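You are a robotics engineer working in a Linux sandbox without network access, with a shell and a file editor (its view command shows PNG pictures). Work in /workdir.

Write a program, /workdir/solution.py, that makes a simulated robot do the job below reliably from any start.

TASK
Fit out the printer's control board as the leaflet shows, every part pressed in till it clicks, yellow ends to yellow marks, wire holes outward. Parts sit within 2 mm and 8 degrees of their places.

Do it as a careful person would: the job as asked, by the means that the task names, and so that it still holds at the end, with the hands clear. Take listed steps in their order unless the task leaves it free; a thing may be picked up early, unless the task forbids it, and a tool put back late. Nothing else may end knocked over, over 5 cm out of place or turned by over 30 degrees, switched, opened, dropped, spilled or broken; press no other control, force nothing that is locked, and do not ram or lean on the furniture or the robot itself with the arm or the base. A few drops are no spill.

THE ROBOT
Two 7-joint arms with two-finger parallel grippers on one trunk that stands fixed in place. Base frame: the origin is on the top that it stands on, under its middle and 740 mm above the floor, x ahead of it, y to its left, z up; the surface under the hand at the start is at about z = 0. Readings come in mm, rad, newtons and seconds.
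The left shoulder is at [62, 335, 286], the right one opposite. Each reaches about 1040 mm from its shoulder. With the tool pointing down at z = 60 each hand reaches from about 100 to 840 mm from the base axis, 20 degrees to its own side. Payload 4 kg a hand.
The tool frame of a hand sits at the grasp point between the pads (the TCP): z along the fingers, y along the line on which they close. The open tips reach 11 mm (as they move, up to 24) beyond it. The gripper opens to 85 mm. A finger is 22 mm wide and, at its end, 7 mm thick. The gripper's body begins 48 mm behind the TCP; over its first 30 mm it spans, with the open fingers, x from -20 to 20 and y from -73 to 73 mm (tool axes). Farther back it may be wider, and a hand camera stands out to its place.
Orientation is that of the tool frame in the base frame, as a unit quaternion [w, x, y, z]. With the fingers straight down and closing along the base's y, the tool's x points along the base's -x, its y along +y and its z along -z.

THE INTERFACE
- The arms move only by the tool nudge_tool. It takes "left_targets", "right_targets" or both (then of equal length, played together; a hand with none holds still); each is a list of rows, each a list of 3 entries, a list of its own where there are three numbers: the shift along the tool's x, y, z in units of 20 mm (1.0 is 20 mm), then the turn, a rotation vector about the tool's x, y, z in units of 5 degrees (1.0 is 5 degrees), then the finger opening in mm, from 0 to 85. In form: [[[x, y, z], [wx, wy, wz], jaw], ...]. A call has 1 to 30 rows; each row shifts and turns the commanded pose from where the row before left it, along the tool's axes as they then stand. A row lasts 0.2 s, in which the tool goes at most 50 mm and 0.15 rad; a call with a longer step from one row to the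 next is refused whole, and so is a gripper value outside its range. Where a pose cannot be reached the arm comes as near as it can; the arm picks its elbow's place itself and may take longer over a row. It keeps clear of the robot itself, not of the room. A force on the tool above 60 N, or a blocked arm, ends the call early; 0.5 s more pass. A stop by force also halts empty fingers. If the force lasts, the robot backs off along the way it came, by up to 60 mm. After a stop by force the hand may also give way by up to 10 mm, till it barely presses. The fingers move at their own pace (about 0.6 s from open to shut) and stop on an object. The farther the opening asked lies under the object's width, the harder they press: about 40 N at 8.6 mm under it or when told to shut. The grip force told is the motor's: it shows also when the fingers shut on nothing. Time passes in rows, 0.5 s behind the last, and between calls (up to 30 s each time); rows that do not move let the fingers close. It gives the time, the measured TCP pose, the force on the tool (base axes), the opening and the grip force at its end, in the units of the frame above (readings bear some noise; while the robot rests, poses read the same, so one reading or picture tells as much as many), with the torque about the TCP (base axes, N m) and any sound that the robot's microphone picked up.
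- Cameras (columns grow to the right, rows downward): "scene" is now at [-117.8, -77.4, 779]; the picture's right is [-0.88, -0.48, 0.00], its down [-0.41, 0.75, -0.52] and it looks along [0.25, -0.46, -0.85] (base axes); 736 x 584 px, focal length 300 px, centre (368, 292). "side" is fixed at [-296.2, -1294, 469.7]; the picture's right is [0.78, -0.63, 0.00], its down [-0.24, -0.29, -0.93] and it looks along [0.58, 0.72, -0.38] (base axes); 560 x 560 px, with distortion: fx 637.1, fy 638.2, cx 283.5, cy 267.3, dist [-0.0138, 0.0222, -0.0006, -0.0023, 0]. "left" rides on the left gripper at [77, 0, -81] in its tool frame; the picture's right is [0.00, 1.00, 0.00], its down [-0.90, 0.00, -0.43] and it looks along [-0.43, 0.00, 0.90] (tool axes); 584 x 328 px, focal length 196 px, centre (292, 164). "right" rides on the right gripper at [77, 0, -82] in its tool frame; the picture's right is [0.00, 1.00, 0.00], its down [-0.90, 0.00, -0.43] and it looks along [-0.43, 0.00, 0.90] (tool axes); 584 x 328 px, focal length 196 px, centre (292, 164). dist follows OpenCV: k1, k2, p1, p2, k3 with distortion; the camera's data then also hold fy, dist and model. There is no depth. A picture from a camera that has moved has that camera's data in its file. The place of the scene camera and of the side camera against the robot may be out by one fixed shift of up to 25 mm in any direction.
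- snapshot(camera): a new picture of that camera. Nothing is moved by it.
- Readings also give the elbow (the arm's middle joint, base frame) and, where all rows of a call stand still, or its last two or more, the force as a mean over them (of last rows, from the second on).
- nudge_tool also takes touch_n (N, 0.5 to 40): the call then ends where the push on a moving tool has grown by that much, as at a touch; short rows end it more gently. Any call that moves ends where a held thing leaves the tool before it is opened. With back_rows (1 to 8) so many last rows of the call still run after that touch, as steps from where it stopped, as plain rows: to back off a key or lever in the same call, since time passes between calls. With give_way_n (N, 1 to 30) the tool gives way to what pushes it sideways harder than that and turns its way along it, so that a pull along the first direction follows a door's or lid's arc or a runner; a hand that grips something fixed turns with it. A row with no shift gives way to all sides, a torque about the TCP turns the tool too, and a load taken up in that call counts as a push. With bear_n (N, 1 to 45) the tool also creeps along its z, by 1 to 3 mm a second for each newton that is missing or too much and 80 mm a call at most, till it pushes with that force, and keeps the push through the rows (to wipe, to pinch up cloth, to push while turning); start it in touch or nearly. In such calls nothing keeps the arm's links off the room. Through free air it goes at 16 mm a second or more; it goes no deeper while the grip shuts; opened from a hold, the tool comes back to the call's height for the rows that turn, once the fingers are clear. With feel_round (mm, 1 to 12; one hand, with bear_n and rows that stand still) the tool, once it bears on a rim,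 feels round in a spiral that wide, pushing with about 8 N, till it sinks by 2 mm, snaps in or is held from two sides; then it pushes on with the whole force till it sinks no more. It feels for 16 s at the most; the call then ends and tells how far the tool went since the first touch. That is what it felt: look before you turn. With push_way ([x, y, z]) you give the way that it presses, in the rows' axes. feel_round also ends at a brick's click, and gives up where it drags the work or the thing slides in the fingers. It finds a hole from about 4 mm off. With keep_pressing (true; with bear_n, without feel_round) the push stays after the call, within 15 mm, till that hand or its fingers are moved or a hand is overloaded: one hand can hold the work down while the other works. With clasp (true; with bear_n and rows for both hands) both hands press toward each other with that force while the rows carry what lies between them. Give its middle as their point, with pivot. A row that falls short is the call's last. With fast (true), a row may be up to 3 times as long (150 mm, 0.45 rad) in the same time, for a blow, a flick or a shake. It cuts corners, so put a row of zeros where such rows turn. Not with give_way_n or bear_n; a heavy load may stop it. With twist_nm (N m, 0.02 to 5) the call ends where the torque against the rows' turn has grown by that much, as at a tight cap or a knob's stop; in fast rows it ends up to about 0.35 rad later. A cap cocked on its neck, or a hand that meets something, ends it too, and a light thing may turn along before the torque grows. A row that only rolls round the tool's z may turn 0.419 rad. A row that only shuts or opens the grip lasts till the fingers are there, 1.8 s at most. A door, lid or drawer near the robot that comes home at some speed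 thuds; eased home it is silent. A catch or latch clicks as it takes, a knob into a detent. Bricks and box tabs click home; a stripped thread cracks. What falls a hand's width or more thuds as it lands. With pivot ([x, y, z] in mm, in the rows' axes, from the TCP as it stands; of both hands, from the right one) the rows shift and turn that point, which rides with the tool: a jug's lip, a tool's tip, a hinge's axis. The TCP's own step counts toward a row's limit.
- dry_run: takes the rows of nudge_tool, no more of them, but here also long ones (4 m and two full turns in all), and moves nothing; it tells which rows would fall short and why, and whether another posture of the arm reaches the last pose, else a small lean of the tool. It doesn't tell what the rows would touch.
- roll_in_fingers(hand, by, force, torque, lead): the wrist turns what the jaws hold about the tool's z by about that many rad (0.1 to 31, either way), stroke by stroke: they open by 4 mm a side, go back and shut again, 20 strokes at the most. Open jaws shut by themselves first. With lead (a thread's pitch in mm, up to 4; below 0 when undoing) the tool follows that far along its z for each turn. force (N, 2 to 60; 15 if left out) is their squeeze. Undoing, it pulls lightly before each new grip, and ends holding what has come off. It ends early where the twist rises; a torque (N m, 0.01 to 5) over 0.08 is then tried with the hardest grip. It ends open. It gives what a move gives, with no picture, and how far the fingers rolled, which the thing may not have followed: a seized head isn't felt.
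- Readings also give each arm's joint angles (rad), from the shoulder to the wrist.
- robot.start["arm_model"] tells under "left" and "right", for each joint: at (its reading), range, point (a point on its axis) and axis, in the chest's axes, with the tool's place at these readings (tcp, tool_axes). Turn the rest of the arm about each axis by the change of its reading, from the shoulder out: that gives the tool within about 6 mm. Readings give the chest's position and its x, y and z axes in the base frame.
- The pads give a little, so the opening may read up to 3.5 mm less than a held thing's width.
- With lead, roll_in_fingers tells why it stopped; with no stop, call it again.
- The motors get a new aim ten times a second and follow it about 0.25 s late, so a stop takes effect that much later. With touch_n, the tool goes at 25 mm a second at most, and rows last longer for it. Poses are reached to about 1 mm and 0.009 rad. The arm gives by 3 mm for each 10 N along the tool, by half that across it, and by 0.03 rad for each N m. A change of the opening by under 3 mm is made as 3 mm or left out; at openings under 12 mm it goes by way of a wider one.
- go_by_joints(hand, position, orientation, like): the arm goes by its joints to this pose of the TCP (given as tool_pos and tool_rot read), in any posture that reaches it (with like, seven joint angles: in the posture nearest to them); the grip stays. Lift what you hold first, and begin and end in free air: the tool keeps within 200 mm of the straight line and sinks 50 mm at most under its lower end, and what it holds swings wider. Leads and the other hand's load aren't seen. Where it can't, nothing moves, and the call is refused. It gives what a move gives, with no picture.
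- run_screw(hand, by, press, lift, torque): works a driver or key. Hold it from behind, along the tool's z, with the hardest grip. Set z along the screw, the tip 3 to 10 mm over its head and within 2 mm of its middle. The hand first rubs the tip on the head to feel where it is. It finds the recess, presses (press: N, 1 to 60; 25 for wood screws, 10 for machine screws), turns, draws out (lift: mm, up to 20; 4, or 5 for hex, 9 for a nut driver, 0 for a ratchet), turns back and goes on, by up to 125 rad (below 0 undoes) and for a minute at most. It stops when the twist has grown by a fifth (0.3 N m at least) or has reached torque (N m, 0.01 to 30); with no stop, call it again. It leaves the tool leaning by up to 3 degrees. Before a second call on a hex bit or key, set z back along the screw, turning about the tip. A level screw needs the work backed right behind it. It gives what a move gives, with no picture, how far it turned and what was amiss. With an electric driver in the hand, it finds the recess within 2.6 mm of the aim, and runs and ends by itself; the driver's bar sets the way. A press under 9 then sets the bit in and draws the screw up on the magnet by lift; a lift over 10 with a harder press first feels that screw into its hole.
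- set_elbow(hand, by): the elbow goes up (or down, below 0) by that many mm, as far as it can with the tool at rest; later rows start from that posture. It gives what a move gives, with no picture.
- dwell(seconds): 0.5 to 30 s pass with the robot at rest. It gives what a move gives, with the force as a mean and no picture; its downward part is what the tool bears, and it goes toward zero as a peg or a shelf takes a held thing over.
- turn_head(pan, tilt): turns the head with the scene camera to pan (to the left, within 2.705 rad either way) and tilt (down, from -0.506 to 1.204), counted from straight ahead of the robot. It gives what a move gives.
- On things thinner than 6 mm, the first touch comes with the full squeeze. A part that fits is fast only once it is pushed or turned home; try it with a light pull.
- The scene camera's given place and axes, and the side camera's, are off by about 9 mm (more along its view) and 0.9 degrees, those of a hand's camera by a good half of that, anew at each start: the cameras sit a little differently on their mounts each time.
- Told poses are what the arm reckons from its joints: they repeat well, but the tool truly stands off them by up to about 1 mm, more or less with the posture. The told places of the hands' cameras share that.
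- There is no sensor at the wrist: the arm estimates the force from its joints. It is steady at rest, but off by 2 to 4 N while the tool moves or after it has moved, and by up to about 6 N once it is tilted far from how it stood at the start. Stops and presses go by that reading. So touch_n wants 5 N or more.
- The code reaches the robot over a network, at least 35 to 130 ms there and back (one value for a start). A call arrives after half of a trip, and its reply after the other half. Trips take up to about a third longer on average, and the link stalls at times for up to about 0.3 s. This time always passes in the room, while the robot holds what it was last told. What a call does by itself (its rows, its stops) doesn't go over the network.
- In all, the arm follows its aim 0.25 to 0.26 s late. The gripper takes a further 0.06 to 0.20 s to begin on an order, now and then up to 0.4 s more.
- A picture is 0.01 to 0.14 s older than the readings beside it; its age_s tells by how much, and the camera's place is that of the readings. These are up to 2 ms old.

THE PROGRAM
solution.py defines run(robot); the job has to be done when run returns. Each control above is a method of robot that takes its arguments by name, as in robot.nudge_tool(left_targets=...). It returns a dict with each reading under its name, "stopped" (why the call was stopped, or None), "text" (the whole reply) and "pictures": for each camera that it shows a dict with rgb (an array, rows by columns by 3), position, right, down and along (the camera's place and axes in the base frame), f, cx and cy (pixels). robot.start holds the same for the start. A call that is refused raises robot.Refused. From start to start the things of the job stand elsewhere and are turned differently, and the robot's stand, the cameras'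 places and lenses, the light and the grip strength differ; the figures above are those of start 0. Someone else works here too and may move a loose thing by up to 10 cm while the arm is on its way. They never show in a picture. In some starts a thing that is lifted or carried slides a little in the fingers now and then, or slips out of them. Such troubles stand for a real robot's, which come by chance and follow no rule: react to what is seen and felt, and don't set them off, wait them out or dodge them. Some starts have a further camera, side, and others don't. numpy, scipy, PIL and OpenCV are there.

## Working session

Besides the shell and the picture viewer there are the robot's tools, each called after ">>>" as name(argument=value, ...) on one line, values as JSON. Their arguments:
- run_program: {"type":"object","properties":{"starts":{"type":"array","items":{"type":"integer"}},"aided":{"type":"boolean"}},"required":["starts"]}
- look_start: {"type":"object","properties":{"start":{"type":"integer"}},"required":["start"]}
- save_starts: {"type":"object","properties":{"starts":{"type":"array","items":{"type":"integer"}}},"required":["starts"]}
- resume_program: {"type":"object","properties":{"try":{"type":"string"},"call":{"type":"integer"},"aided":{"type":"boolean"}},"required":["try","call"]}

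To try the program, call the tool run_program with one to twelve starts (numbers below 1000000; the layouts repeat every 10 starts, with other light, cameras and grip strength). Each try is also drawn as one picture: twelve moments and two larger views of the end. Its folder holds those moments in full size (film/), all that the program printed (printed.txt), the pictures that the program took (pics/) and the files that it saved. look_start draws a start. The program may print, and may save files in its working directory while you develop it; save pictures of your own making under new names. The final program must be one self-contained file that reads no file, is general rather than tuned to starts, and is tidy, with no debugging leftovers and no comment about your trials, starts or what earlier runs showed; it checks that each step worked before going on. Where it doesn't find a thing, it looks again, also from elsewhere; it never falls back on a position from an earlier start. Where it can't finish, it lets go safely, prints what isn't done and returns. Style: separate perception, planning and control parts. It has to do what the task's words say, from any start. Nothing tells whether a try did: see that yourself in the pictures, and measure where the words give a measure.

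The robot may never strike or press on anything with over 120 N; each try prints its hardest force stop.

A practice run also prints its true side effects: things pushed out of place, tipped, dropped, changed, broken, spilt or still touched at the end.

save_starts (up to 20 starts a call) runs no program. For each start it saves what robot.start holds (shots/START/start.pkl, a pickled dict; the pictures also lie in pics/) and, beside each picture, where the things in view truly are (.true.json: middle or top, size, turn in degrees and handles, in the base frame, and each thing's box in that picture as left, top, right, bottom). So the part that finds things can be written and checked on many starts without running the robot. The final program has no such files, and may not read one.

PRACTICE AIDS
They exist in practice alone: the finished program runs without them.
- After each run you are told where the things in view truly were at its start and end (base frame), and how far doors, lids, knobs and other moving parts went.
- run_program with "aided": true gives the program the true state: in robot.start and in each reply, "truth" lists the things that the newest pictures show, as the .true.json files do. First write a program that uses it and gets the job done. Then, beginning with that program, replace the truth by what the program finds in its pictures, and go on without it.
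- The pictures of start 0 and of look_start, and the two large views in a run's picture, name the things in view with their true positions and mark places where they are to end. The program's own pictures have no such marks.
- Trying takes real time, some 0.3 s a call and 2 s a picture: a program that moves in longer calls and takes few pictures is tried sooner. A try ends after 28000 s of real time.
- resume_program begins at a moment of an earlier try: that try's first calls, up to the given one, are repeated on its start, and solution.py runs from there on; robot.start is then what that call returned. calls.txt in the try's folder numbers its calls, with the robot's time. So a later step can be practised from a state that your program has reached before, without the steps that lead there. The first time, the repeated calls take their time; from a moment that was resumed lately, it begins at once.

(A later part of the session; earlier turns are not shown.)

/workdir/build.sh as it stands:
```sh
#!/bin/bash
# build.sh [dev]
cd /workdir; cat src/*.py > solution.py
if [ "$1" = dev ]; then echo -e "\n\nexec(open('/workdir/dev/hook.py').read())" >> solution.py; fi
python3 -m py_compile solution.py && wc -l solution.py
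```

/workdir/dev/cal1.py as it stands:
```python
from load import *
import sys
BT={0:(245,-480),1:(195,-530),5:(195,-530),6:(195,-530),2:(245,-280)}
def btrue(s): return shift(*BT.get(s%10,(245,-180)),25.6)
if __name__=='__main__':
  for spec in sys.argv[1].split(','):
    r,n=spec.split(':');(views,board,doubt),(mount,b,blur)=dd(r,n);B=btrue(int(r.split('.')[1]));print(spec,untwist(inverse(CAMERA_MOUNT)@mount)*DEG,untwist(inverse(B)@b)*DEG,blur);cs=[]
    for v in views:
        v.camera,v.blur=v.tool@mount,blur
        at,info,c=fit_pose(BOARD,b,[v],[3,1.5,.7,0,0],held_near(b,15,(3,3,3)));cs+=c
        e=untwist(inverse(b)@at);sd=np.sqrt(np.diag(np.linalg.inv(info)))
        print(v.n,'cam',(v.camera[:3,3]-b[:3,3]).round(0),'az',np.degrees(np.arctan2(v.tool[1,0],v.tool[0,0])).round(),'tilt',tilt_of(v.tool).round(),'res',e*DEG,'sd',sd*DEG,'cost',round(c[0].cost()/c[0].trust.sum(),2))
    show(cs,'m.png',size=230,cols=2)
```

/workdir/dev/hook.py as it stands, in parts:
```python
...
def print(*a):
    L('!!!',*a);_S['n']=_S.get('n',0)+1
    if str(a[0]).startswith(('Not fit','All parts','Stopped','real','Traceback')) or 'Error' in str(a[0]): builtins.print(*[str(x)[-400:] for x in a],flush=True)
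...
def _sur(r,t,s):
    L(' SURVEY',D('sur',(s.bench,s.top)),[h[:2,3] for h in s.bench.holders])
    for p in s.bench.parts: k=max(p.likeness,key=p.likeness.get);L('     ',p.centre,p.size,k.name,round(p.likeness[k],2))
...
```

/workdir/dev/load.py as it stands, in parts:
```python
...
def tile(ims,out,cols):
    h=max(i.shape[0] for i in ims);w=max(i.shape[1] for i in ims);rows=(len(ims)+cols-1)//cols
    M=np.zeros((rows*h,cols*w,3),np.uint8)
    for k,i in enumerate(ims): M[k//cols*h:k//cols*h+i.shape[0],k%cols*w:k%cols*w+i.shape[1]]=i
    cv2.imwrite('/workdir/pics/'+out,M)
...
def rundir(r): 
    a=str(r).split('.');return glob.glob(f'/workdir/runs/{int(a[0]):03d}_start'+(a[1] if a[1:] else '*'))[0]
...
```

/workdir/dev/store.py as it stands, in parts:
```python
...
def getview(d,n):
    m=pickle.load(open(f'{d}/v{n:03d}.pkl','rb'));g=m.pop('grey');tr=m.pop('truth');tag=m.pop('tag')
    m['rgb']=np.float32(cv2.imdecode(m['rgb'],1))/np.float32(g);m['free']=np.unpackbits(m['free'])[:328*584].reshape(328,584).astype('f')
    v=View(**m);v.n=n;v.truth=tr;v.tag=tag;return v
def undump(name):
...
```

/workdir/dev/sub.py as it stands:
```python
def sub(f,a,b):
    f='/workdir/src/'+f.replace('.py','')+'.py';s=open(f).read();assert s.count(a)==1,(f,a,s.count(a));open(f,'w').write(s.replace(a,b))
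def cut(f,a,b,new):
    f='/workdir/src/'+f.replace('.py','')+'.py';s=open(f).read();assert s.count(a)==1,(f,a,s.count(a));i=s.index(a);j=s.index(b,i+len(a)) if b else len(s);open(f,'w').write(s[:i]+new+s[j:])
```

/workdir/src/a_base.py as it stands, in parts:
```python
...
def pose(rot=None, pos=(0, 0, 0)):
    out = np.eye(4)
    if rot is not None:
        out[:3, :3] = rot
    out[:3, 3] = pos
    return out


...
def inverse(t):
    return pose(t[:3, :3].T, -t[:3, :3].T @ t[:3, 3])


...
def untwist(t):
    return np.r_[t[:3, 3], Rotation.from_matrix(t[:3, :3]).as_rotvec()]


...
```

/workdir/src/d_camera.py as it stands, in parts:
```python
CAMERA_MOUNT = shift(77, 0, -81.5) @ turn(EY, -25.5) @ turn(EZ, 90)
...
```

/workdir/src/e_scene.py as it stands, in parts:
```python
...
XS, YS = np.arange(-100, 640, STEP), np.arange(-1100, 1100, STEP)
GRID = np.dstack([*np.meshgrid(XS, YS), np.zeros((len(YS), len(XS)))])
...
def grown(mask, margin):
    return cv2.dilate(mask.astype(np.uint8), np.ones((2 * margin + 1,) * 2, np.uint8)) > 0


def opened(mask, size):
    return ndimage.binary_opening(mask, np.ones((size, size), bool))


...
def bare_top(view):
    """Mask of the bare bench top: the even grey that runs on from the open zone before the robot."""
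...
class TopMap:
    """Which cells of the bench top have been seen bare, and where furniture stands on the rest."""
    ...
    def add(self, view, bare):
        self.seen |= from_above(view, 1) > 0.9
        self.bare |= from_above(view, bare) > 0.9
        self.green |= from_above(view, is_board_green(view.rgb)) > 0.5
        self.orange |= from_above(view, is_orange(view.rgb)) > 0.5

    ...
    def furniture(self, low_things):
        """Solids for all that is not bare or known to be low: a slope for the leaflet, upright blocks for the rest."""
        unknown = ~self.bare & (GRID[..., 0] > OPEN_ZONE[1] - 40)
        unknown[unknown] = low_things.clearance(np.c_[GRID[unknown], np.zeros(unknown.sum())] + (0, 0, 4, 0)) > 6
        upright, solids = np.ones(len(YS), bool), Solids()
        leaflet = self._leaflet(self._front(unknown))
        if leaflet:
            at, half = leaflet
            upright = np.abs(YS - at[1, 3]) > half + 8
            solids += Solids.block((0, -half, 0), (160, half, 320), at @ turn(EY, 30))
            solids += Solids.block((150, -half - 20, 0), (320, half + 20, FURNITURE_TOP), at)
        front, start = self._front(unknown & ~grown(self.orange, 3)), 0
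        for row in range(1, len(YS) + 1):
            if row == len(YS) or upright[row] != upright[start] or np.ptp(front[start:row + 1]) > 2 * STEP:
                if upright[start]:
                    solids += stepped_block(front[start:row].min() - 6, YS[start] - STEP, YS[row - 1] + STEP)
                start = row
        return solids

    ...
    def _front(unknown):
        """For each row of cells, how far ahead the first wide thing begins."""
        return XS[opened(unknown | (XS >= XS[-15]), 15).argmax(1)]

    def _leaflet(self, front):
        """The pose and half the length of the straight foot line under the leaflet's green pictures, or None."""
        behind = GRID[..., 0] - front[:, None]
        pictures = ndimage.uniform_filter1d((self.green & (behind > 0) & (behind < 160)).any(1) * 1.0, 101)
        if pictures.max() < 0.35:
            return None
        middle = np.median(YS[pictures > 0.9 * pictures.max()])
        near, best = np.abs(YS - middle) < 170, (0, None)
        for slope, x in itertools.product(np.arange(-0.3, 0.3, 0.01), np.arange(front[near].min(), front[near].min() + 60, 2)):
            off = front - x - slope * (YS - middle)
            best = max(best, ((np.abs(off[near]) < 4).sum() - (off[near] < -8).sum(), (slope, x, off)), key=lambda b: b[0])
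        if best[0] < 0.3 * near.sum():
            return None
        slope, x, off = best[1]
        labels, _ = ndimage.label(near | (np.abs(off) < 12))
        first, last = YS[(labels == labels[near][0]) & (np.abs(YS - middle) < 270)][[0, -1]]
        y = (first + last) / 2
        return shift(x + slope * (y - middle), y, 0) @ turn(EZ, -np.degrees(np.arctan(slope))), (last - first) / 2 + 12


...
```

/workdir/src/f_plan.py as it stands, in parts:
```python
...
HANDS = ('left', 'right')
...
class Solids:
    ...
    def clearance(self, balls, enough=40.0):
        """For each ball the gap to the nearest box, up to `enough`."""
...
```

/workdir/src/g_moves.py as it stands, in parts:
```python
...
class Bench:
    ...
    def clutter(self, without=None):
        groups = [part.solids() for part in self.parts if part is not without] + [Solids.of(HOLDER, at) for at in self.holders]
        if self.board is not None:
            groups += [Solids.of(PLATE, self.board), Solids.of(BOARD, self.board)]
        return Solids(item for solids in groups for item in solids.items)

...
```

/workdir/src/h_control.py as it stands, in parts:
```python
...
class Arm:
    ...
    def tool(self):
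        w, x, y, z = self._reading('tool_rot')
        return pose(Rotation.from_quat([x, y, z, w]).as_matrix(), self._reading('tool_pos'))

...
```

```bash
cd /workdir; cat src/f_plan.py; sed -n 1,242p src/c_fit.py | grep -n "^def \|^class \|    def " ; cat dev/fm.py
```

```text
# ======================================================================================
# Planning: the arms, the room they move in, and ways through it
# ======================================================================================

HANDS = ('left', 'right')
PAD_WIDTH, PAD_LENGTH, PAD_THICK = 22.0, 37.5, 7.0
CLUTTER_TOP = 62.0
HEAD_POST = np.array([(0, 0, 20, 58)] + [(x, 0, 88, 40) for x in (-90, -60, -30, 0, 25, 48)]
                     + [(0, 0, z, 27) for z in range(115, 800, 30)], float)


def finger_balls(gap):
    """One finger with its links as balls (x, y, z, radius) in the tool frame."""
    y, z = gap / 2, tip_reach(gap)
    across = np.linspace(-11, 11, 7)
    balls = [(x, y + dy, z, 0) for x in across for dy in (0.8, PAD_THICK)]
    balls += [(x, y + dy, z - back, 0) for x in (-11, 11) for dy in (0.8, PAD_THICK) for back in (5, 10, 16, 23, 30, 37)]
    for side in (-1, 1):
        balls += [(5 * side, y + 7, z - 24, 6), (6 * side, y + 11, z - 34, 7), (12 * side, y + 7.5, z - 46, 8),
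                  (9 * side, y + 25, z - 51, 8), (9 * side, 52 + y / 4, -62, 11), (9 * side, 50, -85, 14)]
    return np.array(balls)


def hand_balls(gap):
    finger = finger_balls(gap)
    body = [(0, y, -69, 22) for y in (-24, 0, 24)] + [(0, 0, z, 43) for z in (-112, -145)]
    body += [(x, y, z, 13) for x, z in ((88, -84), (68, -95)) for y in (-11, 11)] + [(48, 0, -112, 16)]
    body += [(52, y, -166, 22) for y in (-26, 0, 26)] + [(0, 0, z, 45) for z in (-185, -225, -265, -309)]
    return np.vstack([finger, finger * (1, -1, 1, 1), body])


def placed(balls, at):
    """Balls carried by one pose or by a stack of poses."""
    centres = balls[:, :3] @ np.swapaxes(at[..., :3, :3], -1, -2) + at[..., None, :3, 3]
    return np.concatenate([centres, np.broadcast_to(balls[:, 3:], centres.shape[:-1] + (1,))], -1)


class Solids:
    """Turned boxes, for asking how far balls keep clear of them."""

    def __init__(self, items=()):
        self.items = list(items)
        self.to_box = np.array([inverse(at) for at, _ in self.items], np.float32).reshape(-1, 4, 4)
        self.half = np.array([half for _, half in self.items], np.float32).reshape(-1, 3)

    def __add__(self, other):
        return Solids(self.items + other.items)

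    @staticmethod
    def block(low, high, at=np.eye(4)):
        low, high = np.asarray(low, float), np.asarray(high, float)
        return Solids([(at @ shift((low + high) / 2), (high - low) / 2)])

    @staticmethod
    def of(shape, at):
        return Solids((at @ shift((low + high) / 2), (high - low) / 2)
                      for low, high in zip(shape.low, shape.high) if min(high - low) > 0.8)

    def corners(self):
        return np.array([apply(at, (2 * CORNER_BITS - 1) * half) for at, half in self.items]).reshape(-1, 8, 3)

    def near(self, point, distance):
        if not self.items:
            return self
        return Solids(itertools.compress(self.items, self._distances(np.array([point]), slice(None))[0] < distance))

    def _distances(self, points, which):
        to_box = self.to_box[which]
        local = (points.astype(np.float32) @ to_box[:, :3, :3].reshape(-1, 3).T).reshape(len(points), -1, 3)
        out = np.abs(local + to_box[:, :3, 3]) - self.half[which]
        x, y, z = np.moveaxis(out, -1, 0)
        inside = np.minimum(np.maximum(np.maximum(x, y), z), 0)
        return np.sqrt(np.maximum(x, 0) ** 2 + np.maximum(y, 0) ** 2 + np.maximum(z, 0) ** 2) + inside

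    def clearance(self, balls, enough=40.0):
        """For each ball the gap to the nearest box, up to `enough`."""
        flat = balls.reshape(-1, 4)
        out = np.full(len(flat), enough)
        if self.items and len(flat):
            middle = (flat[:, :3].min(0) + flat[:, :3].max(0)) / 2
            span = (np.linalg.norm(flat[:, :3] - middle, axis=1) + flat[:, 3]).max()
            near = self._distances(middle[None], slice(None))[0] < span + enough
            for i in range(0, len(flat) if near.any() else 0, 4000):
                part = flat[i:i + 4000]
                out[i:i + 4000] = np.minimum(self._distances(part[:, :3], near).min(1) - part[:, 3], enough)
        return out.reshape(balls.shape[:-1])


def ball_gaps(a, b):
    """Least gap between the sets of balls a[..., n, 4] and b[..., m, 4]."""
    d = a[..., :, None, :3] - b[..., None, :, :3]
    return (np.sqrt((d * d).sum(-1)) - a[..., :, None, 3] - b[..., None, :, 3]).min((-1, -2))


class Chain:
    """Kinematics of one arm, from the robot's own model of it."""

    SWIVELS = np.radians([-70, -50, -32, -15, 0, 15, 32, 50, 70])

    def __init__(self, model, chest):
        points = np.vstack([model['point'], model['tcp']]).astype(float)
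        axes, tool = np.array(model['axis'], float), np.array(model['tool_axes']).T
        for i, angle in enumerate(model['at']):
            rot = Rotation.from_rotvec(-unit(axes[i]) * angle).as_matrix()
            points[i + 1:] = (points[i + 1:] - points[i]) @ rot.T + points[i]
            axes[i + 1:], tool = axes[i + 1:] @ rot.T, rot @ tool
        self.points, self.axes, self.tool = points + chest, np.round(axes), np.round(tool)
        self.limits = np.array(model['range'])
        self.shoulder = np.r_[self.points[0, :2], self.points[1, 2]]
        self.upper, self.fore, self.wrist = np.diff(self.points[1::2, 2])
        self.column = np.array([(*self.shoulder[:2], z, 47) for z in range(0, 150, 21)]
                               + [(*self.shoulder[:2], z, 58) for z in (185, 235, 286)], float)
        self._cross = [np.cross(np.eye(3), axis) for axis in self.axes]

    def forward(self, q):
        """Joint points, joint axes and tool poses for a stack of postures."""
        q = np.atleast_2d(q)
        rot, points, axes = np.tile(np.eye(3), (len(q), 1, 1)), [np.tile(self.points[0], (len(q), 1))], []
        for i, k in enumerate(self._cross):
            axes.append(rot @ self.axes[i])
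            rot = rot @ (np.eye(3) + np.sin(q[:, i, None, None]) * k + (1 - np.cos(q[:, i, None, None])) * (k @ k))
            points.append(points[-1] + rot @ (self.points[i + 1] - self.points[i]))
        tools = np.tile(np.eye(4), (len(q), 1, 1))
        tools[:, :3, :3], tools[:, :3, 3] = rot @ self.tool, points[-1]
        return np.stack(points, 1), np.stack(axes, 1), tools

    def refine(self, q, goal, rounds=3):
        """Nearby postures that reach the goal, and which of them do."""
        q = np.atleast_2d(q)
        for i in range(rounds + 1):
            points, axes, tools = self.forward(q)
            spin = goal[..., :3, :3] @ np.swapaxes(tools[:, :3, :3], 1, 2)
            miss = np.c_[(goal[..., :3, 3] - points[:, 7]) / 300, Rotation.from_matrix(spin).as_rotvec()]
            if i < rounds:
                j = np.concatenate([np.cross(axes, points[:, 7:] - points[:, :7]) / 300, axes], 2)
                q = q + (j @ np.linalg.solve(np.swapaxes(j, 1, 2) @ j + 1e-4 * np.eye(6), miss[..., None]))[..., 0]
        return q, np.abs(miss).max(1) < 0.004

    def slack(self, q):
        """Distance of each posture from the nearest joint limit, or from a stretched elbow."""
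        return np.minimum(np.minimum(q - self.limits[:, 0], self.limits[:, 1] - q).min(-1), q[..., 3] - 0.2)

    def wrist_slack(self, tools):
        """How far the wrist stays inside its range of distances from the shoulder."""
        d = np.linalg.norm(tools[..., :3, 3] - self.wrist * tools[..., :3, 2] - self.shoulder, axis=-1)
        return np.minimum(d - 264, self.upper + self.fore - 12 - d)

    def in_range(self, points):
        return np.abs(np.linalg.norm(points[:, :2] - self.shoulder[:2], axis=1) - 410) < 290

    def postures(self, goal):
        """Elbow-up postures for a tool pose."""
        if self.wrist_slack(goal) < 0:
            return np.zeros((0, 7))
        line = goal[:3, 3] - self.wrist * goal[:3, 2] - self.shoulder
        d, n = np.linalg.norm(line), unit(line)
        up = unit(EZ - n[2] * n)
        along = (self.upper ** 2 - self.fore ** 2 + d * d) / (2 * d)
        elbow = along * n + np.sqrt(self.upper ** 2 - along ** 2) * (
            np.cos(self.SWIVELS)[:, None] * up + np.sin(self.SWIVELS)[:, None] * np.cross(n, up))
        upper, fore = elbow / self.upper, (line - elbow) / self.fore
        hinge = np.cross(upper, fore)
        hinge /= np.linalg.norm(hinge, axis=1, keepdims=True)
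        shoulder, forearm = (np.stack([np.cross(hinge, z), hinge, z], 2) for z in (upper, fore))
        wrist = np.swapaxes(forearm, 1, 2) @ goal[:3, :3] @ self.tool.T

        def zyz(m, s):
            return np.c_[np.arctan2(s * m[:, 1, 2], s * m[:, 0, 2]), s * np.arccos(np.clip(m[:, 2, 2], -1, 1)),
                         np.arctan2(s * m[:, 2, 1], -s * m[:, 2, 0])]
        bend = np.arccos((upper * fore).sum(1))
        q = np.vstack([np.c_[zyz(shoulder, a), bend, zyz(wrist, b)] for a in (1, -1) for b in (1, -1)])
        q = q * self.axes.sum(1)
        q = q[(self.slack(q) > 0) & (np.abs(q[:, 2]) < 2.0)]
        if len(q):
            q, reached = self.refine(q, goal)
            q = q[reached & (self.slack(q) > 0.05)]
        return q

    def split(self, start, goal):
        """Postures on the straight way in joint space, between which the tool strays little."""
        q = np.linspace(start, goal, 9)
        at = self.forward(q)[0][:, 7]
        stray = np.linalg.norm(at - np.linspace(at[0], at[-1], 9), axis=1).max()
        if stray < 110 and at[:, 2].min() > at[[0, -1], 2].min() - 25 and np.abs(goal - start).max() < 2.6:
            return [goal]
        via = max(q[[4, 3, 5]], key=lambda posture: min(self.bend(posture), 0.2))
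        return self.split(start, via) + self.split(via, goal)

    @staticmethod
    def bend(q):
        """How far shoulder and wrist are from straight, where a pose no longer tells the posture."""
        return np.minimum(np.abs(q[..., 1]), np.abs(q[..., 5]))

    def link_balls(self, points):
        """Upper arm and forearm as balls, for a stack of joint points."""
        balls = [np.c_[points[:, a] + s * (points[:, b] - points[:, a]), np.full(len(points), r)]
                 for a, b, s, r in [(1, 3, s, 54) for s in (.25, .42, .6, .8)] + [(1, 3, 1, 66)]
                 + [(3, 5, s, 50) for s in (.2, .4, .6, .8)] + [(3, 5, 1, 58)]]
        return np.stack(balls, 1)


class Motion:
    """Ways for one arm past the furniture, the things on the bench, the robot's body and the other arm."""

    random = np.random.default_rng(0)

    def __init__(self, chain, furniture, clutter, other_arm, gap, load=None):
        self.chain, self.furniture, self.clutter, self.other = chain, furniture, clutter, other_arm
        hand = hand_balls(gap)
        tips = np.array([(x, s * (gap / 2 + 3.5), tip_reach(gap) - back, 8)
                         for x in (-6, 6) for s in (-1, 1) for back in (4, 16, 30)])
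        self.hand = np.vstack([hand[hand[:, 3] > 7], tips] + ([] if load is None else [load]))

    def arm_room(self, q):
        """Least gap of the upper arm and forearm to anything."""
        points, _, tools = self.chain.forward(q)
        links = self.chain.link_balls(points)
        hand = placed(self.hand[self.hand[:, 2] > -250], tools)
        return np.min([self.furniture.clearance(links).min(1), (links[..., 2] - links[..., 3]).min(1) - 50,
                       ball_gaps(links, self.other), ball_gaps(links[:, 6:], self.chain.column),
                       ball_gaps(hand, links[:, :3])], axis=0)

    def hand_room(self, tools, low=False):
        """Least gap of the hand; unless it works `low`, it has to stay above all that lies on the bench."""
        hand = placed(self.hand, np.asarray(tools))
        height = (hand[..., 2] - hand[..., 3]).min(1)
        below = np.minimum(height, self.clutter.clearance(hand).min(1)) if low else height - CLUTTER_TOP
        return np.min([self.furniture.clearance(hand).min(1), ball_gaps(hand, self.other),
                       ball_gaps(hand, self.chain.column), below], axis=0)

    def room(self, q):
        return np.minimum(self.arm_room(q), self.hand_room(self.chain.forward(q)[2]))

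    def ranked(self, goal, q_now, margin=10):
        """Postures for a pose, the best first."""
        q = self.chain.postures(goal)
        if not len(q):
            return q
        room = self.arm_room(q)
        cost = (0.25 * np.abs(q - q_now).sum(1) - self.chain.forward(q)[0][:, 3, 2] / 80 - room / 40
                + 10 * np.maximum(0, 0.35 - self.chain.slack(q)) + 4 * np.maximum(0, 0.35 - self.chain.bend(q)))
        return q[np.argsort(cost)][room[np.argsort(cost)] > margin]

    def follow(self, q, tools):
        """The posture at the end of a list of tool poses, or None where the arm can't keep up."""
        out, least = [q], min(0.03, self.chain.slack(q) - 0.03)
        for tool in tools:
            q, reached = self.chain.refine(q, tool)
            if not reached[0] or self.chain.slack(q)[0] < least or np.abs(q[0] - out[-1]).max() > 0.6:
                return None
            out.append(q[0])
        return out[-1] if self.arm_room(np.array(out[1:])).min() > 3 else None

    def line_free(self, a, b, margin=10):
        """Whether the hand can go straight from a to b, never much nearer to things than at its ends."""
        tools = np.array([a] + straight(a, b, 8))
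        room = self.hand_room(tools, low=True)
        away = 2.5 * np.arange(len(tools))
        need = np.minimum(margin, np.minimum(room[0] - 1.5 + away, room[-1] - 1.5 + away[::-1]))
        return bool((room >= need).all())

    def way_out(self, tool, q):
        """A pose above the clutter that the hand reaches in a straight line, with its posture."""
        if self.hand_room([tool])[0] > 18:
            return tool, q
        ways = [EZ, unit(EZ - tool[:3, 2]), -tool[:3, 2]]
        ways += [unit(EZ + slope * turn(EZ, a)[:3, 0]) for slope in (0.5, 1.5) for a in range(0, 360, 45)]
        lengths = np.arange(10, 190, 10)
        for need in (22, 12):
            for way in ways:
                ends = np.array([shift(way * length) @ tool for length in lengths])
                free = ends[self.hand_room(ends) > need]
                if len(free) and self.line_free(tool, free[0]):
                    end = self.follow(q, straight(tool, free[0]))
                    if end is not None:
                        return free[0], end
        return None

    def plan(self, tool, q, goal):
        """Legs from here to the goal: ('line', pose) or ('swing', postures). None if there is no way."""
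        mm, degrees = apart(tool, goal)
        if mm < 280 and degrees < 50 and self.line_free(tool, goal):
            end = self.follow(q, straight(tool, goal))
            if end is not None and (self.chain.slack(end) > 0.15 or mm + degrees < 40):
                return [('line', goal)]
        leave = self.way_out(tool, q)
        for posture in self.ranked(goal, q)[:6] if leave else ():
            arrive = self.way_out(goal, posture)
            route = arrive and self.route(leave[1], arrive[1])
            if route:
                return [('line', leave[0])] * (leave[0] is not tool) + [('swing', route), ('line', goal)]
        return None

    def _open(self, a, b, needs):
        """Whether the straight way between two postures is free; less room is asked near its given ends."""
        q = np.linspace(a, b, int(np.abs(b - a).max() / 0.06) + 2)
        need = np.min([room + 60 * np.abs(q - end).max(1) for end, room in needs] + [np.full(len(q), 25)], axis=0)
        return bool((self.room(q[::4]) >= need[::4]).all() and (self.room(q) >= need).all())

    def route(self, start, goal):
        """Postures from start to goal with free straight ways between them, or None."""
        needs = [(q, min(room, 25) - 8) for q, room in zip((start, goal), self.room(np.array([start, goal])))]
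        if self._open(start, goal, needs):
            return [goal]
        trees = [[(start, None)], [(goal, None)]]
        for attempt in range(160):
            spread = 0.15 + attempt / 120
            q = start + self.random.uniform(0, 1) * (goal - start) + self.random.normal(0, spread, 7)
            if attempt < 4:
                q = (start + goal) / 2 - (0, 0.12 * (attempt + 1), 0, 0, 0, 0, 0)
            q = np.clip(q, self.chain.limits[:, 0] + 0.1, self.chain.limits[:, 1] - 0.1)
            if self.chain.slack(q) < 0.05 or self.chain.bend(q) < 0.12 or self.room(q)[0] < 28:
                continue
            links = []
            for tree in trees:
                nearest = sorted(tree, key=lambda node: np.abs(node[0] - q).sum())[:2]
                parent = next((node for node in nearest if self._open(node[0], q, needs)), None)
                if parent is not None:
                    tree.append((q, parent))
                    links.append(parent)
            if len(links) == 2:
                halves = [[], []]
                for half, node in zip(halves, links):
                    while node is not None:
                        half.append(node[0])
                        node = node[1]
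                return (halves[0][::-1] + [q] + halves[1])[1:]
        return None
8:class View:
21:    def project(self, points):
25:    def shows(self, points):
32:    def rays(self, pixels):
36:    def on_plane(self, pixels, z):
40:    def window(self, points, margin):
49:def crop(image, window):
53:def smooth(image, sigma):
57:def is_board_green(rgb):
61:def fill_in(image, weight, sigma):
70:def draw(view, window, bodies, fine=1):
106:class Comparison:
109:    def __init__(self, view, window, bodies, soften=0.0, fine=3, true_colours=False):
127:    def _colour(self, true_colours):
155:    def cost(self, scale=0.3):
158:    def mean_cost(self):
161:    def rays(self):
166:    def nearness(self, body):
172:    def normal_equations(self, body, scale=0.25):
189:def about_point(point):
196:def least_doubt(shape, at, view):
206:def fit_pose(shape, start, views, softens, prior, scenery=(), windows=None, **options):
233:def held_near(anchor, mm, degrees, about=(0, 0, 0), axes=np.eye(3)):
238:    def prior(at):
# fm.py RUN [new] : top maps with furniture and the survey mosaic
from load import *
import sys,re
from cal1 import btrue
ims=[]
for d in sorted(glob.glob(f'/workdir/runs/{int(sys.argv[1]):03d}_*')):
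    s=int(d.split('start')[1]);f=glob.glob(d+'/d*_sur.pkl')
    if not f: continue
    bench,top=undump(f[0]);mount=undump(sorted(glob.glob(d+'/d*_cal.pkl'))[1])[1][0]
    V=[getview(d,n) for n in range(1,12)];V=[replace(v,camera=v.tool@mount) for v in V if abs(v.camera[2,2])>.97 and v.camera[2,3]>300]
    best=np.full(GRID.shape[:2],1e9);M=np.zeros((*GRID.shape[:2],3))
    for v in V:
        w=from_above(v,1)>.9;dist=np.where(w,abs(GRID[...,1]-v.camera[1,3]),1e9);im=np.dstack([from_above(v,v.rgb[...,i]) for i in range(3)]);m=dist<best;M[m]=im[m];best[m]=dist[m]
    M=(np.clip(M/2.2,0,1)**.8*255).astype('u1')[...,::-1].copy()
    if len(sys.argv)>2:
        top=TopMap()
        for v in V: top.add(v,bare_top(v))
        bench.furniture=top.furniture(bench.clutter())
    for z,col in((10,(0,0,255)),(120,(0,255,255)),(230,(255,255,0))):
        ins=(bench.furniture.clearance(np.dstack([GRID[...,:2],np.full(GRID.shape[:2],z),np.zeros(GRID.shape[:2])]))<0).astype('u1')
        M[(ins>0)&(cv2.erode(ins,np.ones((3,3),'u1'))==0)]=col
    M[top.bare&grown(~top.bare,1)]=(0,200,0)
    rows=abs(YS-btrue(s)[1,3])<600;M=cv2.resize(M[rows].transpose(1,0,2)[::-1,::-1][:130],None,fx=2,fy=2,interpolation=cv2.INTER_NEAREST);cv2.putText(M,str(s),(5,250),0,.7,(0,255,255),2);ims.append(M)
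tile(ims,'m.png',3)
```

```bash
cd /workdir/dev; cat > e1.py <<'EOF'
from sub import *
sub('e_scene','''        labels, _ = ndimage.label(near | (np.abs(off) < 12))
        first, last = YS[(labels == labels[near][0]) & (np.abs(YS - middle) < 270)][[0, -1]]
''','''        labels, _ = ndimage.label(ndimage.binary_closing(np.abs(off) < 10, np.ones(9, bool)))
        first, last = YS[(labels == np.bincount(labels[near], labels[near] > 0).argmax()) & (np.abs(YS - middle) < 310)][[0, -1]]
''')
sub('e_scene','''        front, start = self._front(unknown & ~grown(self.orange, 3)), 0
''','''        front, start = ndimage.grey_opening(self._front(unknown & ~grown(self.orange, 3)), 21), 0
''')
EOF
python3 e1.py; cd ..; ./build.sh; cd dev; python3 fm.py 17 new
```

```text
2704 solution.py
```

View /workdir/pics/m.png

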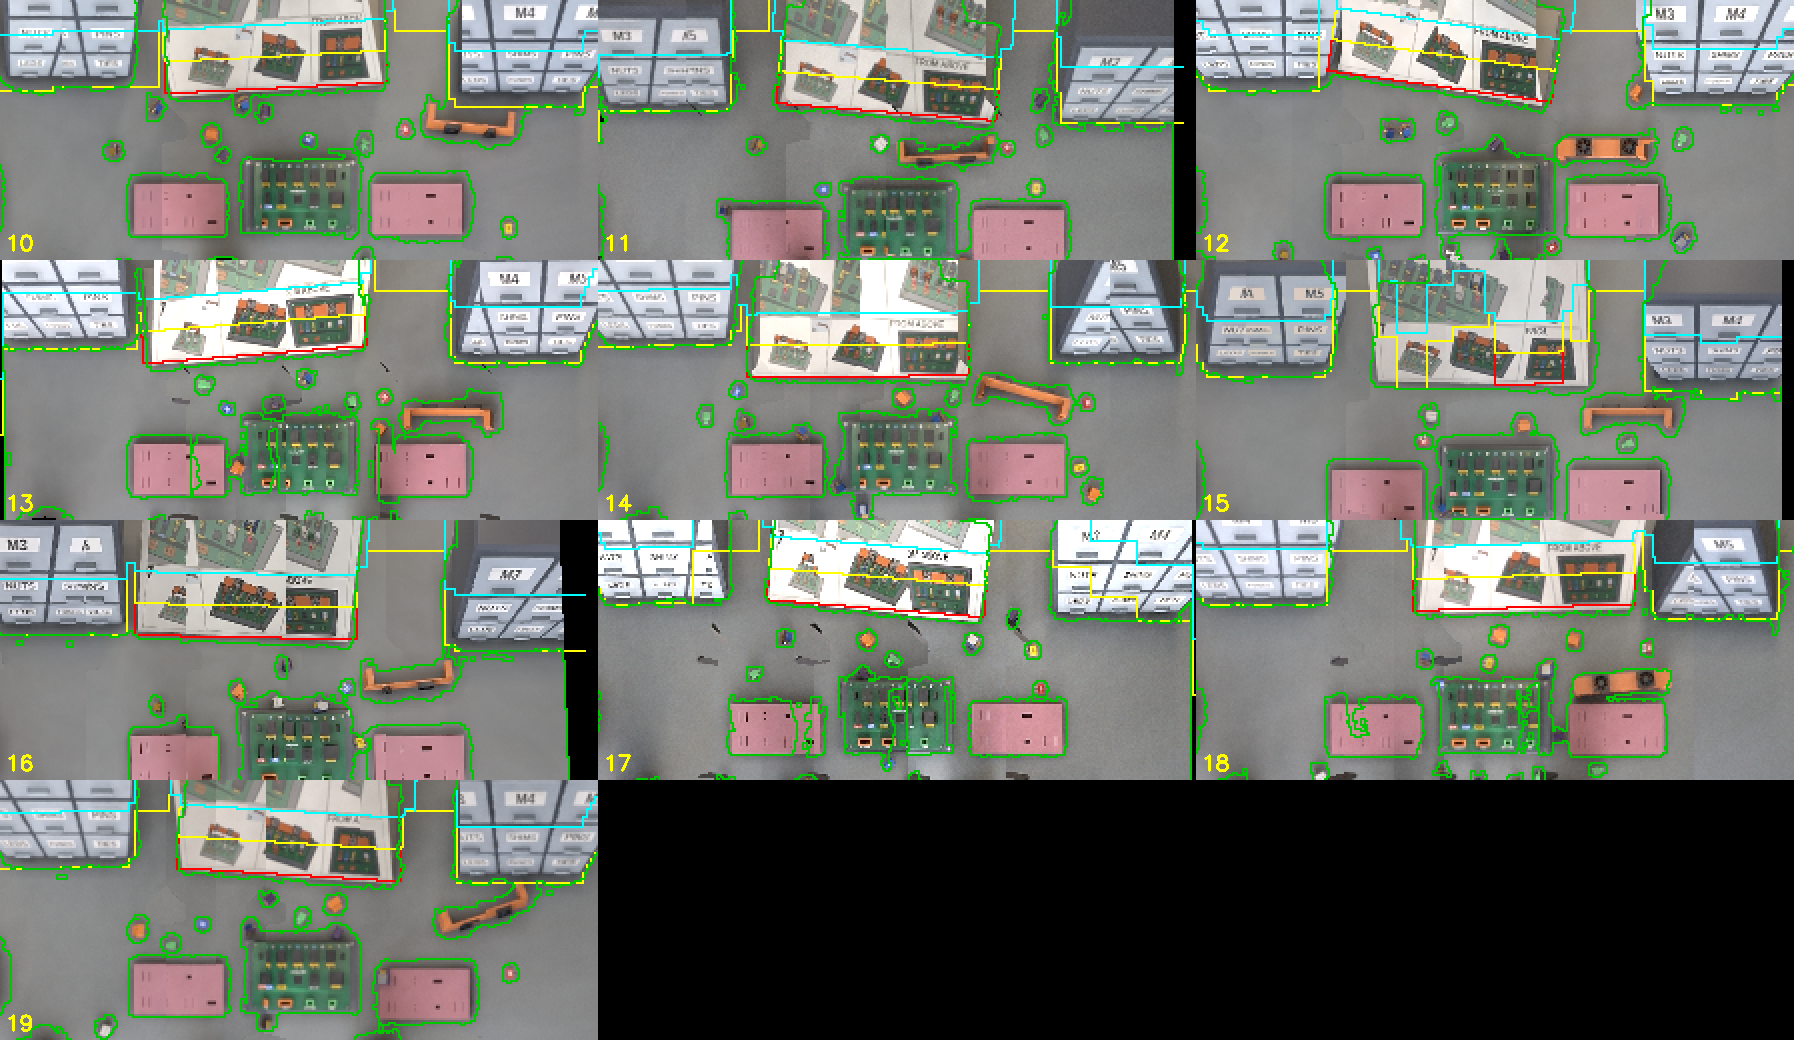

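```bash
cd /workdir/dev; cat > fm2.py <<'EOF'
from load import *
import sys
from cal1 import btrue
ims=[]
for s in (15,17):
    d=rundir(f'17.{s}');f=glob.glob(d+'/d*_sur.pkl')
    bench,top=undump(f[0]);mount=undump(sorted(glob.glob(d+'/d*_cal.pkl'))[1])[1][0]
    V=[getview(d,n) for n in range(1,12)];V=[replace(v,camera=v.tool@mount) for v in V if abs(v.camera[2,2])>.97 and v.camera[2,3]>300]
    top=TopMap()
    for v in V: top.add(v,bare_top(v))
    M=np.dstack([top.bare*255,top.green*255,top.orange*255]).astype('u1')
    low=bench.clutter().clearance(np.dstack([GRID,np.zeros(GRID.shape[:2])])+(0,0,4,0))<=6
    M[low]=(128,128,128)
    rows=abs(YS-btrue(s)[1,3])<600;M=cv2.resize(M[rows].transpose(1,0,2)[::-1,::-1][:130],None,fx=3,fy=3,interpolation=cv2.INTER_NEAREST);ims.append(M)
tile(ims,'m.png',2)
EOF
python3 fm2.py
```

```text
(no output)
```

View /workdir/pics/m.png

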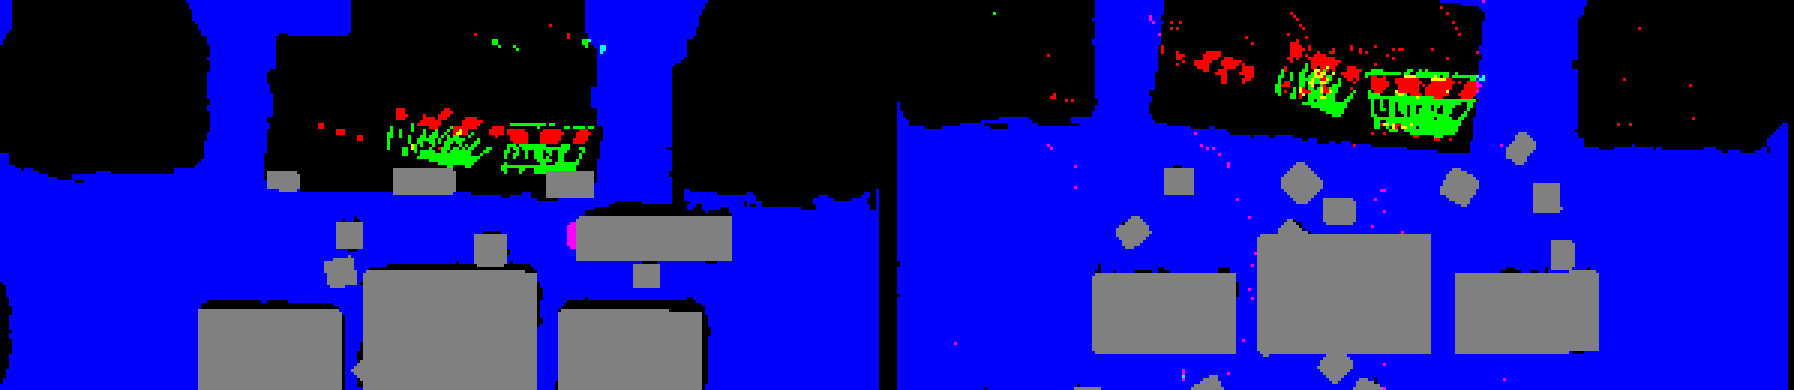

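```bash
cd /workdir/dev; cat > e1.py <<'EOF'
from sub import *
sub('e_scene','''unknown & ~grown(self.orange, 3)), 21)''','''unknown & ~grown(opened(self.orange, 2), 3)), 21)''')
EOF
python3 e1.py; cd ..; ./build.sh; cd dev; sed -i 's/bench.furniture=top.furniture(bench.clutter())/bench.parts=[];bench.furniture=top.furniture(bench.clutter())/' fm.py; python3 fm.py 17 new
```

```text
2704 solution.py
```

View /workdir/pics/m.png

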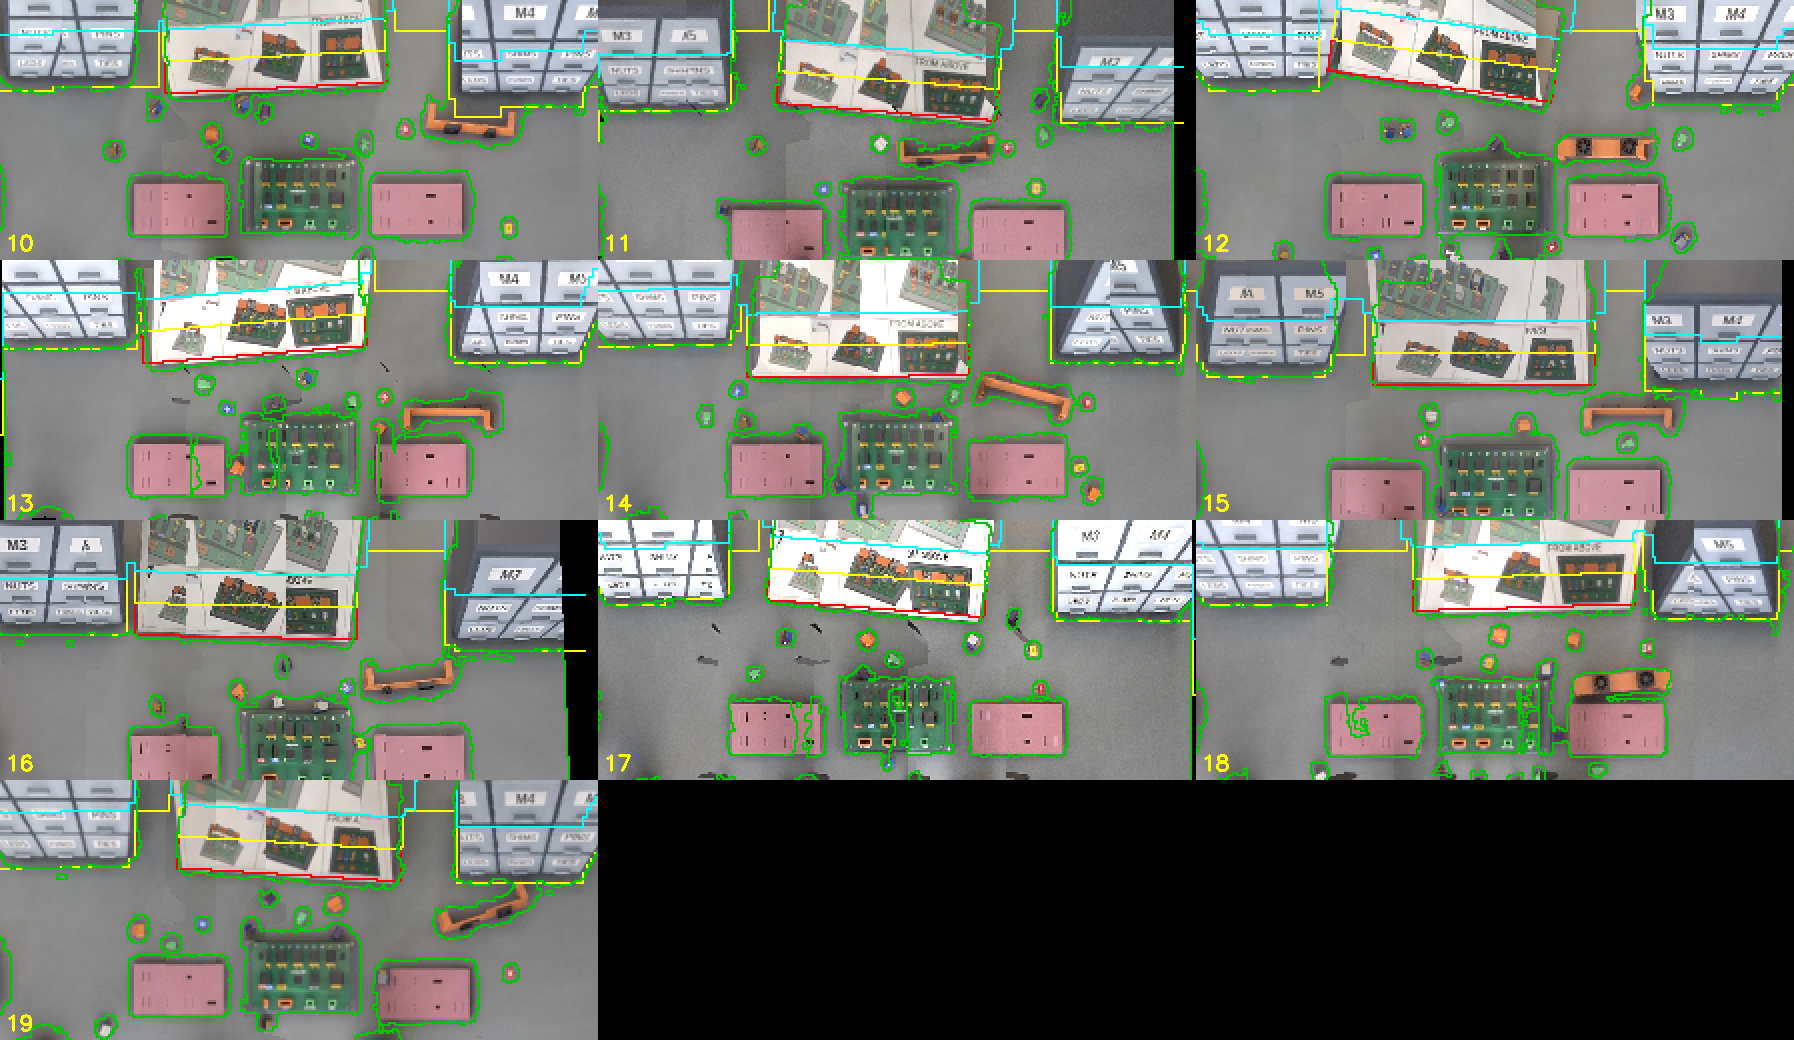

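```bash
cd /workdir/dev; cat > t_mount.py <<'EOF'
from load import *
import pickle
np.set_printoptions(precision=2,suppress=True,linewidth=200)
for s in range(0,20):
    f=f'/workdir/shots/{s}/start.pkl'
    if not os.path.exists(f): continue
    S=pickle.load(open(f,'rb'));o=[]
    for h in HANDS:
        w,x,y,z=S[h+'_tool_rot'];T=pose(Rotation.from_quat([x,y,z,w]).as_matrix(),S[h+'_tool_pos']);p=S['pictures'][h]
        l,_,r=np.linalg.svd(np.c_[p['right'],p['down'],p['along']]);C=pose(l@r,p['position'])
        o.append(untwist(inverse(T)@C@inverse(CAMERA_MOUNT))*np.r_[1,1,1,57.3,57.3,57.3])
    print(s,*o,S['pictures']['right']['f'])
print(S['right_tool_rot'],S['right_tool_pos'],p['right'],p['position'])
EOF
python3 t_mount.py; d=$(ls -d /workdir/runs/017_*start12*); ls $d | grep -v pkl; head -30 $d/calls.txt | cut -c1-250; ls $d/pics | head -4; cat $d/pics/$(ls $d/pics | grep json | sed -n 5p)
```

```text
0 [-0.01  0.3  -0.21 -0.01 -0.   -0.04] [-0.48  0.83  0.32  0.04  0.01 -0.03] 196.1
1 [ 0.46 -0.5   0.05  0.03  0.04  0.04] [0.7  0.65 0.1  0.01 0.   0.  ] 196.1
2 [-0.62 -0.54 -0.12  0.02 -0.02  0.05] [ 0.31 -1.    0.72 -0.02  0.05 -0.02] 196.1
3 [-0.44  0.41 -0.04  0.05  0.04  0.02] [-1.28  0.31  0.71  0.04  0.04  0.03] 196.1
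4 [-0.21 -0.52 -0.02  0.05  0.06 -0.03] [ 0.81 -1.15  0.5   0.06  0.08 -0.02] 196.1
5 [ 0.09  0.56 -0.21 -0.07  0.06 -0.05] [-0.25  1.27  0.45 -0.05  0.08  0.04] 196.1
6 [ 0.51  0.3  -0.09 -0.01  0.01  0.02] [ 0.6   1.35  0.3  -0.08 -0.    0.05] 196.1
7 [ 1.64 -0.08  0.44 -0.05  0.03  0.04] [ 1.01  0.98  0.41  0.07  0.12 -0.01] 196.1
8 [-0.52  0.61 -0.02 -0.02  0.1   0.08] [-1.26 -0.12  0.54 -0.02 -0.04  0.06] 196.1
9 [ 0.47 -0.31 -0.12  0.    0.02  0.05] [ 0.65  0.64  0.26 -0.04 -0.03  0.01] 196.1
10 [0.16 0.4  0.26 0.1  0.04 0.01] [-0.75  0.72  0.24  0.09  0.03  0.03] 196.1
11 [ 0.36 -0.5  -0.14  0.04  0.04  0.11] [ 0.67  0.2   0.17  0.06 -0.02  0.09] 196.1
12 [ 0.02  0.73 -0.09  0.06 -0.03  0.03] [-0.39  0.85  0.21 -0.01  0.01 -0.03] 196.1
13 [-0.8  -0.1  -0.4   0.05  0.    0.02] [-0.32 -0.81  0.29 -0.01  0.07  0.03] 196.1
14 [-0.11 -0.62 -0.11 -0.02 -0.01  0.05] [ 1.18 -1.1   0.48  0.01 -0.02 -0.01] 196.1
15 [ 0.34 -0.34 -0.36  0.02 -0.05  0.01] [ 1.17  0.75  0.57  0.02 -0.09  0.02] 196.1
16 [-0.39  0.78  0.02  0.05  0.05 -0.03] [-1.3   0.62  0.5  -0.03  0.   -0.06] 196.1
17 [-1.07 -0.27  1.63  0.08  0.02 -0.03] [ 0.38 -1.24  0.28 -0.01  0.1   0.02] 196.1
18 [-0.51 -0.1  -0.29  0.04 -0.03 -0.05] [-0.65 -1.05  1.35 -0.01 -0.04 -0.03] 196.1
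19 [-0.33  0.59 -0.14  0.01  0.12  0.05] [-1.    0.08  0.3  -0.01  0.11  0.07] 196.1
[0.001, -0.001, 1.0, 0.0] [404.0, -364.0, 283.6] [-0.  1.  0.] [ 328.  -364.   364.8]
calls.txt
film
film.png
log.txt
pics
printed.txt
solution.py
1 7.1 s go_by_joints
2 14.2 s go_by_joints
3 14.9 s nudge_tool
4 19.4 s go_by_joints
5 20.1 s nudge_tool
6 20.2 s snapshot
7 21.8 s nudge_tool
8 21.9 s snapshot
9 25.2 s go_by_joints
10 30.1 s go_by_joints
11 30.2 s snapshot
12 32.2 s go_by_joints
13 34.1 s go_by_joints
14 34.9 s nudge_tool
15 34.9 s snapshot
16 40.3 s go_by_joints
17 41.4 s go_by_joints
18 46.6 s go_by_joints
19 47.4 s nudge_tool
20 47.4 s snapshot
21 52.3 s go_by_joints
22 54.4 s go_by_joints
23 57.1 s go_by_joints
24 59.3 s go_by_joints
25 60.1 s nudge_tool
26 60.1 s snapshot
27 63.0 s go_by_joints
28 65.2 s go_by_joints
29 68.0 s go_by_joints
30 70.5 s go_by_joints
000_left.json
000_left.png
000_right.json
000_right.png
{"position": [240.2, -461.0, 329.9], "right": [-1.0, 0.002, -0.0015], "down": [0.002, 1.0, 0.0021], "along": [0.0015, 0.002, -1.0], "f": 196.1, "cx": 292.0, "cy": 164.0, "age_s": 0.087}
```

```bash
cd /workdir/runs; for d in 017_*; do echo "== $d"; grep -h '!!!' $d/log.txt | sed 's/\[[^]]*\]//g' | cut -c1-150 | sort | uniq -c | sort -rn | head -7; grep -h REFUSED $d/log.txt | sed 's/[-0-9.]\+/N/g' | sort | uniq -c | sort -rn | head -3| cut -c1-260; done
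```

```text
== 017_start10
      2 !!! Z2: the fingers did not get round the stepper driver
      2 !!! 10A: no 10 A fuse was found
      1 !!! real 2587s cpu 288s sim 3058s views 345 calls 1645 mem 351
      1 !!! Z2: the left hand lost its part
      1 !!! Y: the fingers did not get round the stepper driver
      1 !!! Not fitted: 10A (10 A fuse)
      1 !!! FANS: the fingers did not close rightly on the fan bridge
     11     REFUSED go_by_joints it found no way there; nothing moved
== 017_start11
      9 !!! 10A: no grasp was found for the 10 A fuse
      8 !!! Z2: no grasp was found for the stepper driver
      7 !!! Z1: the stepper driver is hemmed in
      6 !!! FANS: the fan bridge is hemmed in
      4 !!! FANS: no grasp was found for the fan bridge
      3 !!! Z1: no grasp was found for the stepper driver
      2 !!! Z2: the stepper driver is hemmed in
     10     REFUSED go_by_joints it found no way there; nothing moved
== 017_start12
      6 !!! POWER: no grasp was found for the wide terminal block
      2 !!! Z2: no stepper driver was found
      2 !!! RELAY: the relay did not click in
      2 !!! POWER: the wide terminal block is hemmed in
      1 !!! real 3133s cpu 351s sim 3770s views 379 calls 1934 mem 383
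      1 !!! Z1: no stepper driver was found
      1 !!! X: the right hand lost its part
     21     REFUSED go_by_joints it found no way there; nothing moved
== 017_start13
      2 !!! Z2: the fingers did not close rightly on the stepper driver
      2 !!! Z1: the stepper driver did not click in
      2 !!! RELAY: the relay no longer lies as it was seen
      1 !!! real 4134s cpu 525s sim 5166s views 483 calls 2536 mem 354
      1 !!! Z2: no grasp was found for the stepper driver
      1 !!! Z1: the right hand lost its part
      1 !!! Z1: the right hand found no way to  (the right arm did not get to its posture: None)
     60     REFUSED go_by_joints it found no way there; nothing moved
== 017_start14
     10 !!! Z2: the stepper driver is hemmed in
      7 !!! Z1: the stepper driver is hemmed in
      5 !!! Y: the stepper driver is hemmed in
      4 !!! Y: no grasp was found for the stepper driver
      4 !!! RELAY: the relay no longer lies as it was seen
      3 !!! Z1: no grasp was found for the stepper driver
      2 !!! RELAY: the fingers did not close rightly on the relay
     18     REFUSED go_by_joints it found no way there; nothing moved
== 017_start15
      6 !!! HOT END: no grasp was found for the narrow terminal block
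      6 !!! FAN: the narrow terminal block is hemmed in
      5 !!! RELAY: the fingers did not close rightly on the relay
      5 !!! FANS: the fan bridge is hemmed in
      5 !!! FANS: no grasp was found for the fan bridge
      4 !!! HOT END: the narrow terminal block is hemmed in
      4 !!! FAN: no grasp was found for the narrow terminal block
     16     REFUSED go_by_joints it found no way there; nothing moved
== 017_start16
     10 !!! RADIO: the radio module is hemmed in
     10 !!! POWER: the wide terminal block is hemmed in
      9 !!! HOT END: the narrow terminal block is hemmed in
      9 !!! FAN: the narrow terminal block is hemmed in
      9 !!! 20A: the 20 A fuse is hemmed in
      8 !!! FANS: the fan bridge is hemmed in
      8 !!! E: the extruder driver no longer lies as it was seen
      3     REFUSED go_by_joints it found no way there; nothing moved
== 017_start17
      2 !!! RELAY: no relay was found
      1 !!! real 2940s cpu 299s sim 3878s views 385 calls 1916 mem 345
      1 !!! Z1: the stepper driver no longer lies as it was seen
      1 !!! RELAY: the fingers did not close rightly on the relay
      1 !!! Not fitted: RELAY (relay)
      1 !!! E: the fingers did not get round the extruder driver
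      1 !!! E: the extruder driver no longer lies as it was seen
     29     REFUSED go_by_joints it found no way there; nothing moved
== 017_start18
      3 !!! RELAY: the fingers did not close rightly on the relay
      2 !!! HOT END: no narrow terminal block was found
      1 !!! real 3219s cpu 231s sim 3747s views 313 calls 2808 mem 335
      1 !!! RELAY: the relay no longer lies as it was seen
      1 !!! Not fitted: HOT END (narrow terminal block)
      1 !!! HOT END: the left hand found no way to  (the left arm did not get to its posture: None)
    602     REFUSED go_by_joints it found no way there; nothing moved
== 017_start19
      6 !!! Z2: no grasp was found for the stepper driver
      6 !!! Z1: the stepper driver is hemmed in
      6 !!! Y: no grasp was found for the stepper driver
      6 !!! X: the stepper driver is hemmed in
      4 !!! Z2: the stepper driver is hemmed in
      4 !!! Z1: no grasp was found for the stepper driver
      4 !!! Y: the stepper driver is hemmed in
     46     REFUSED go_by_joints it found no way there; nothing moved
```

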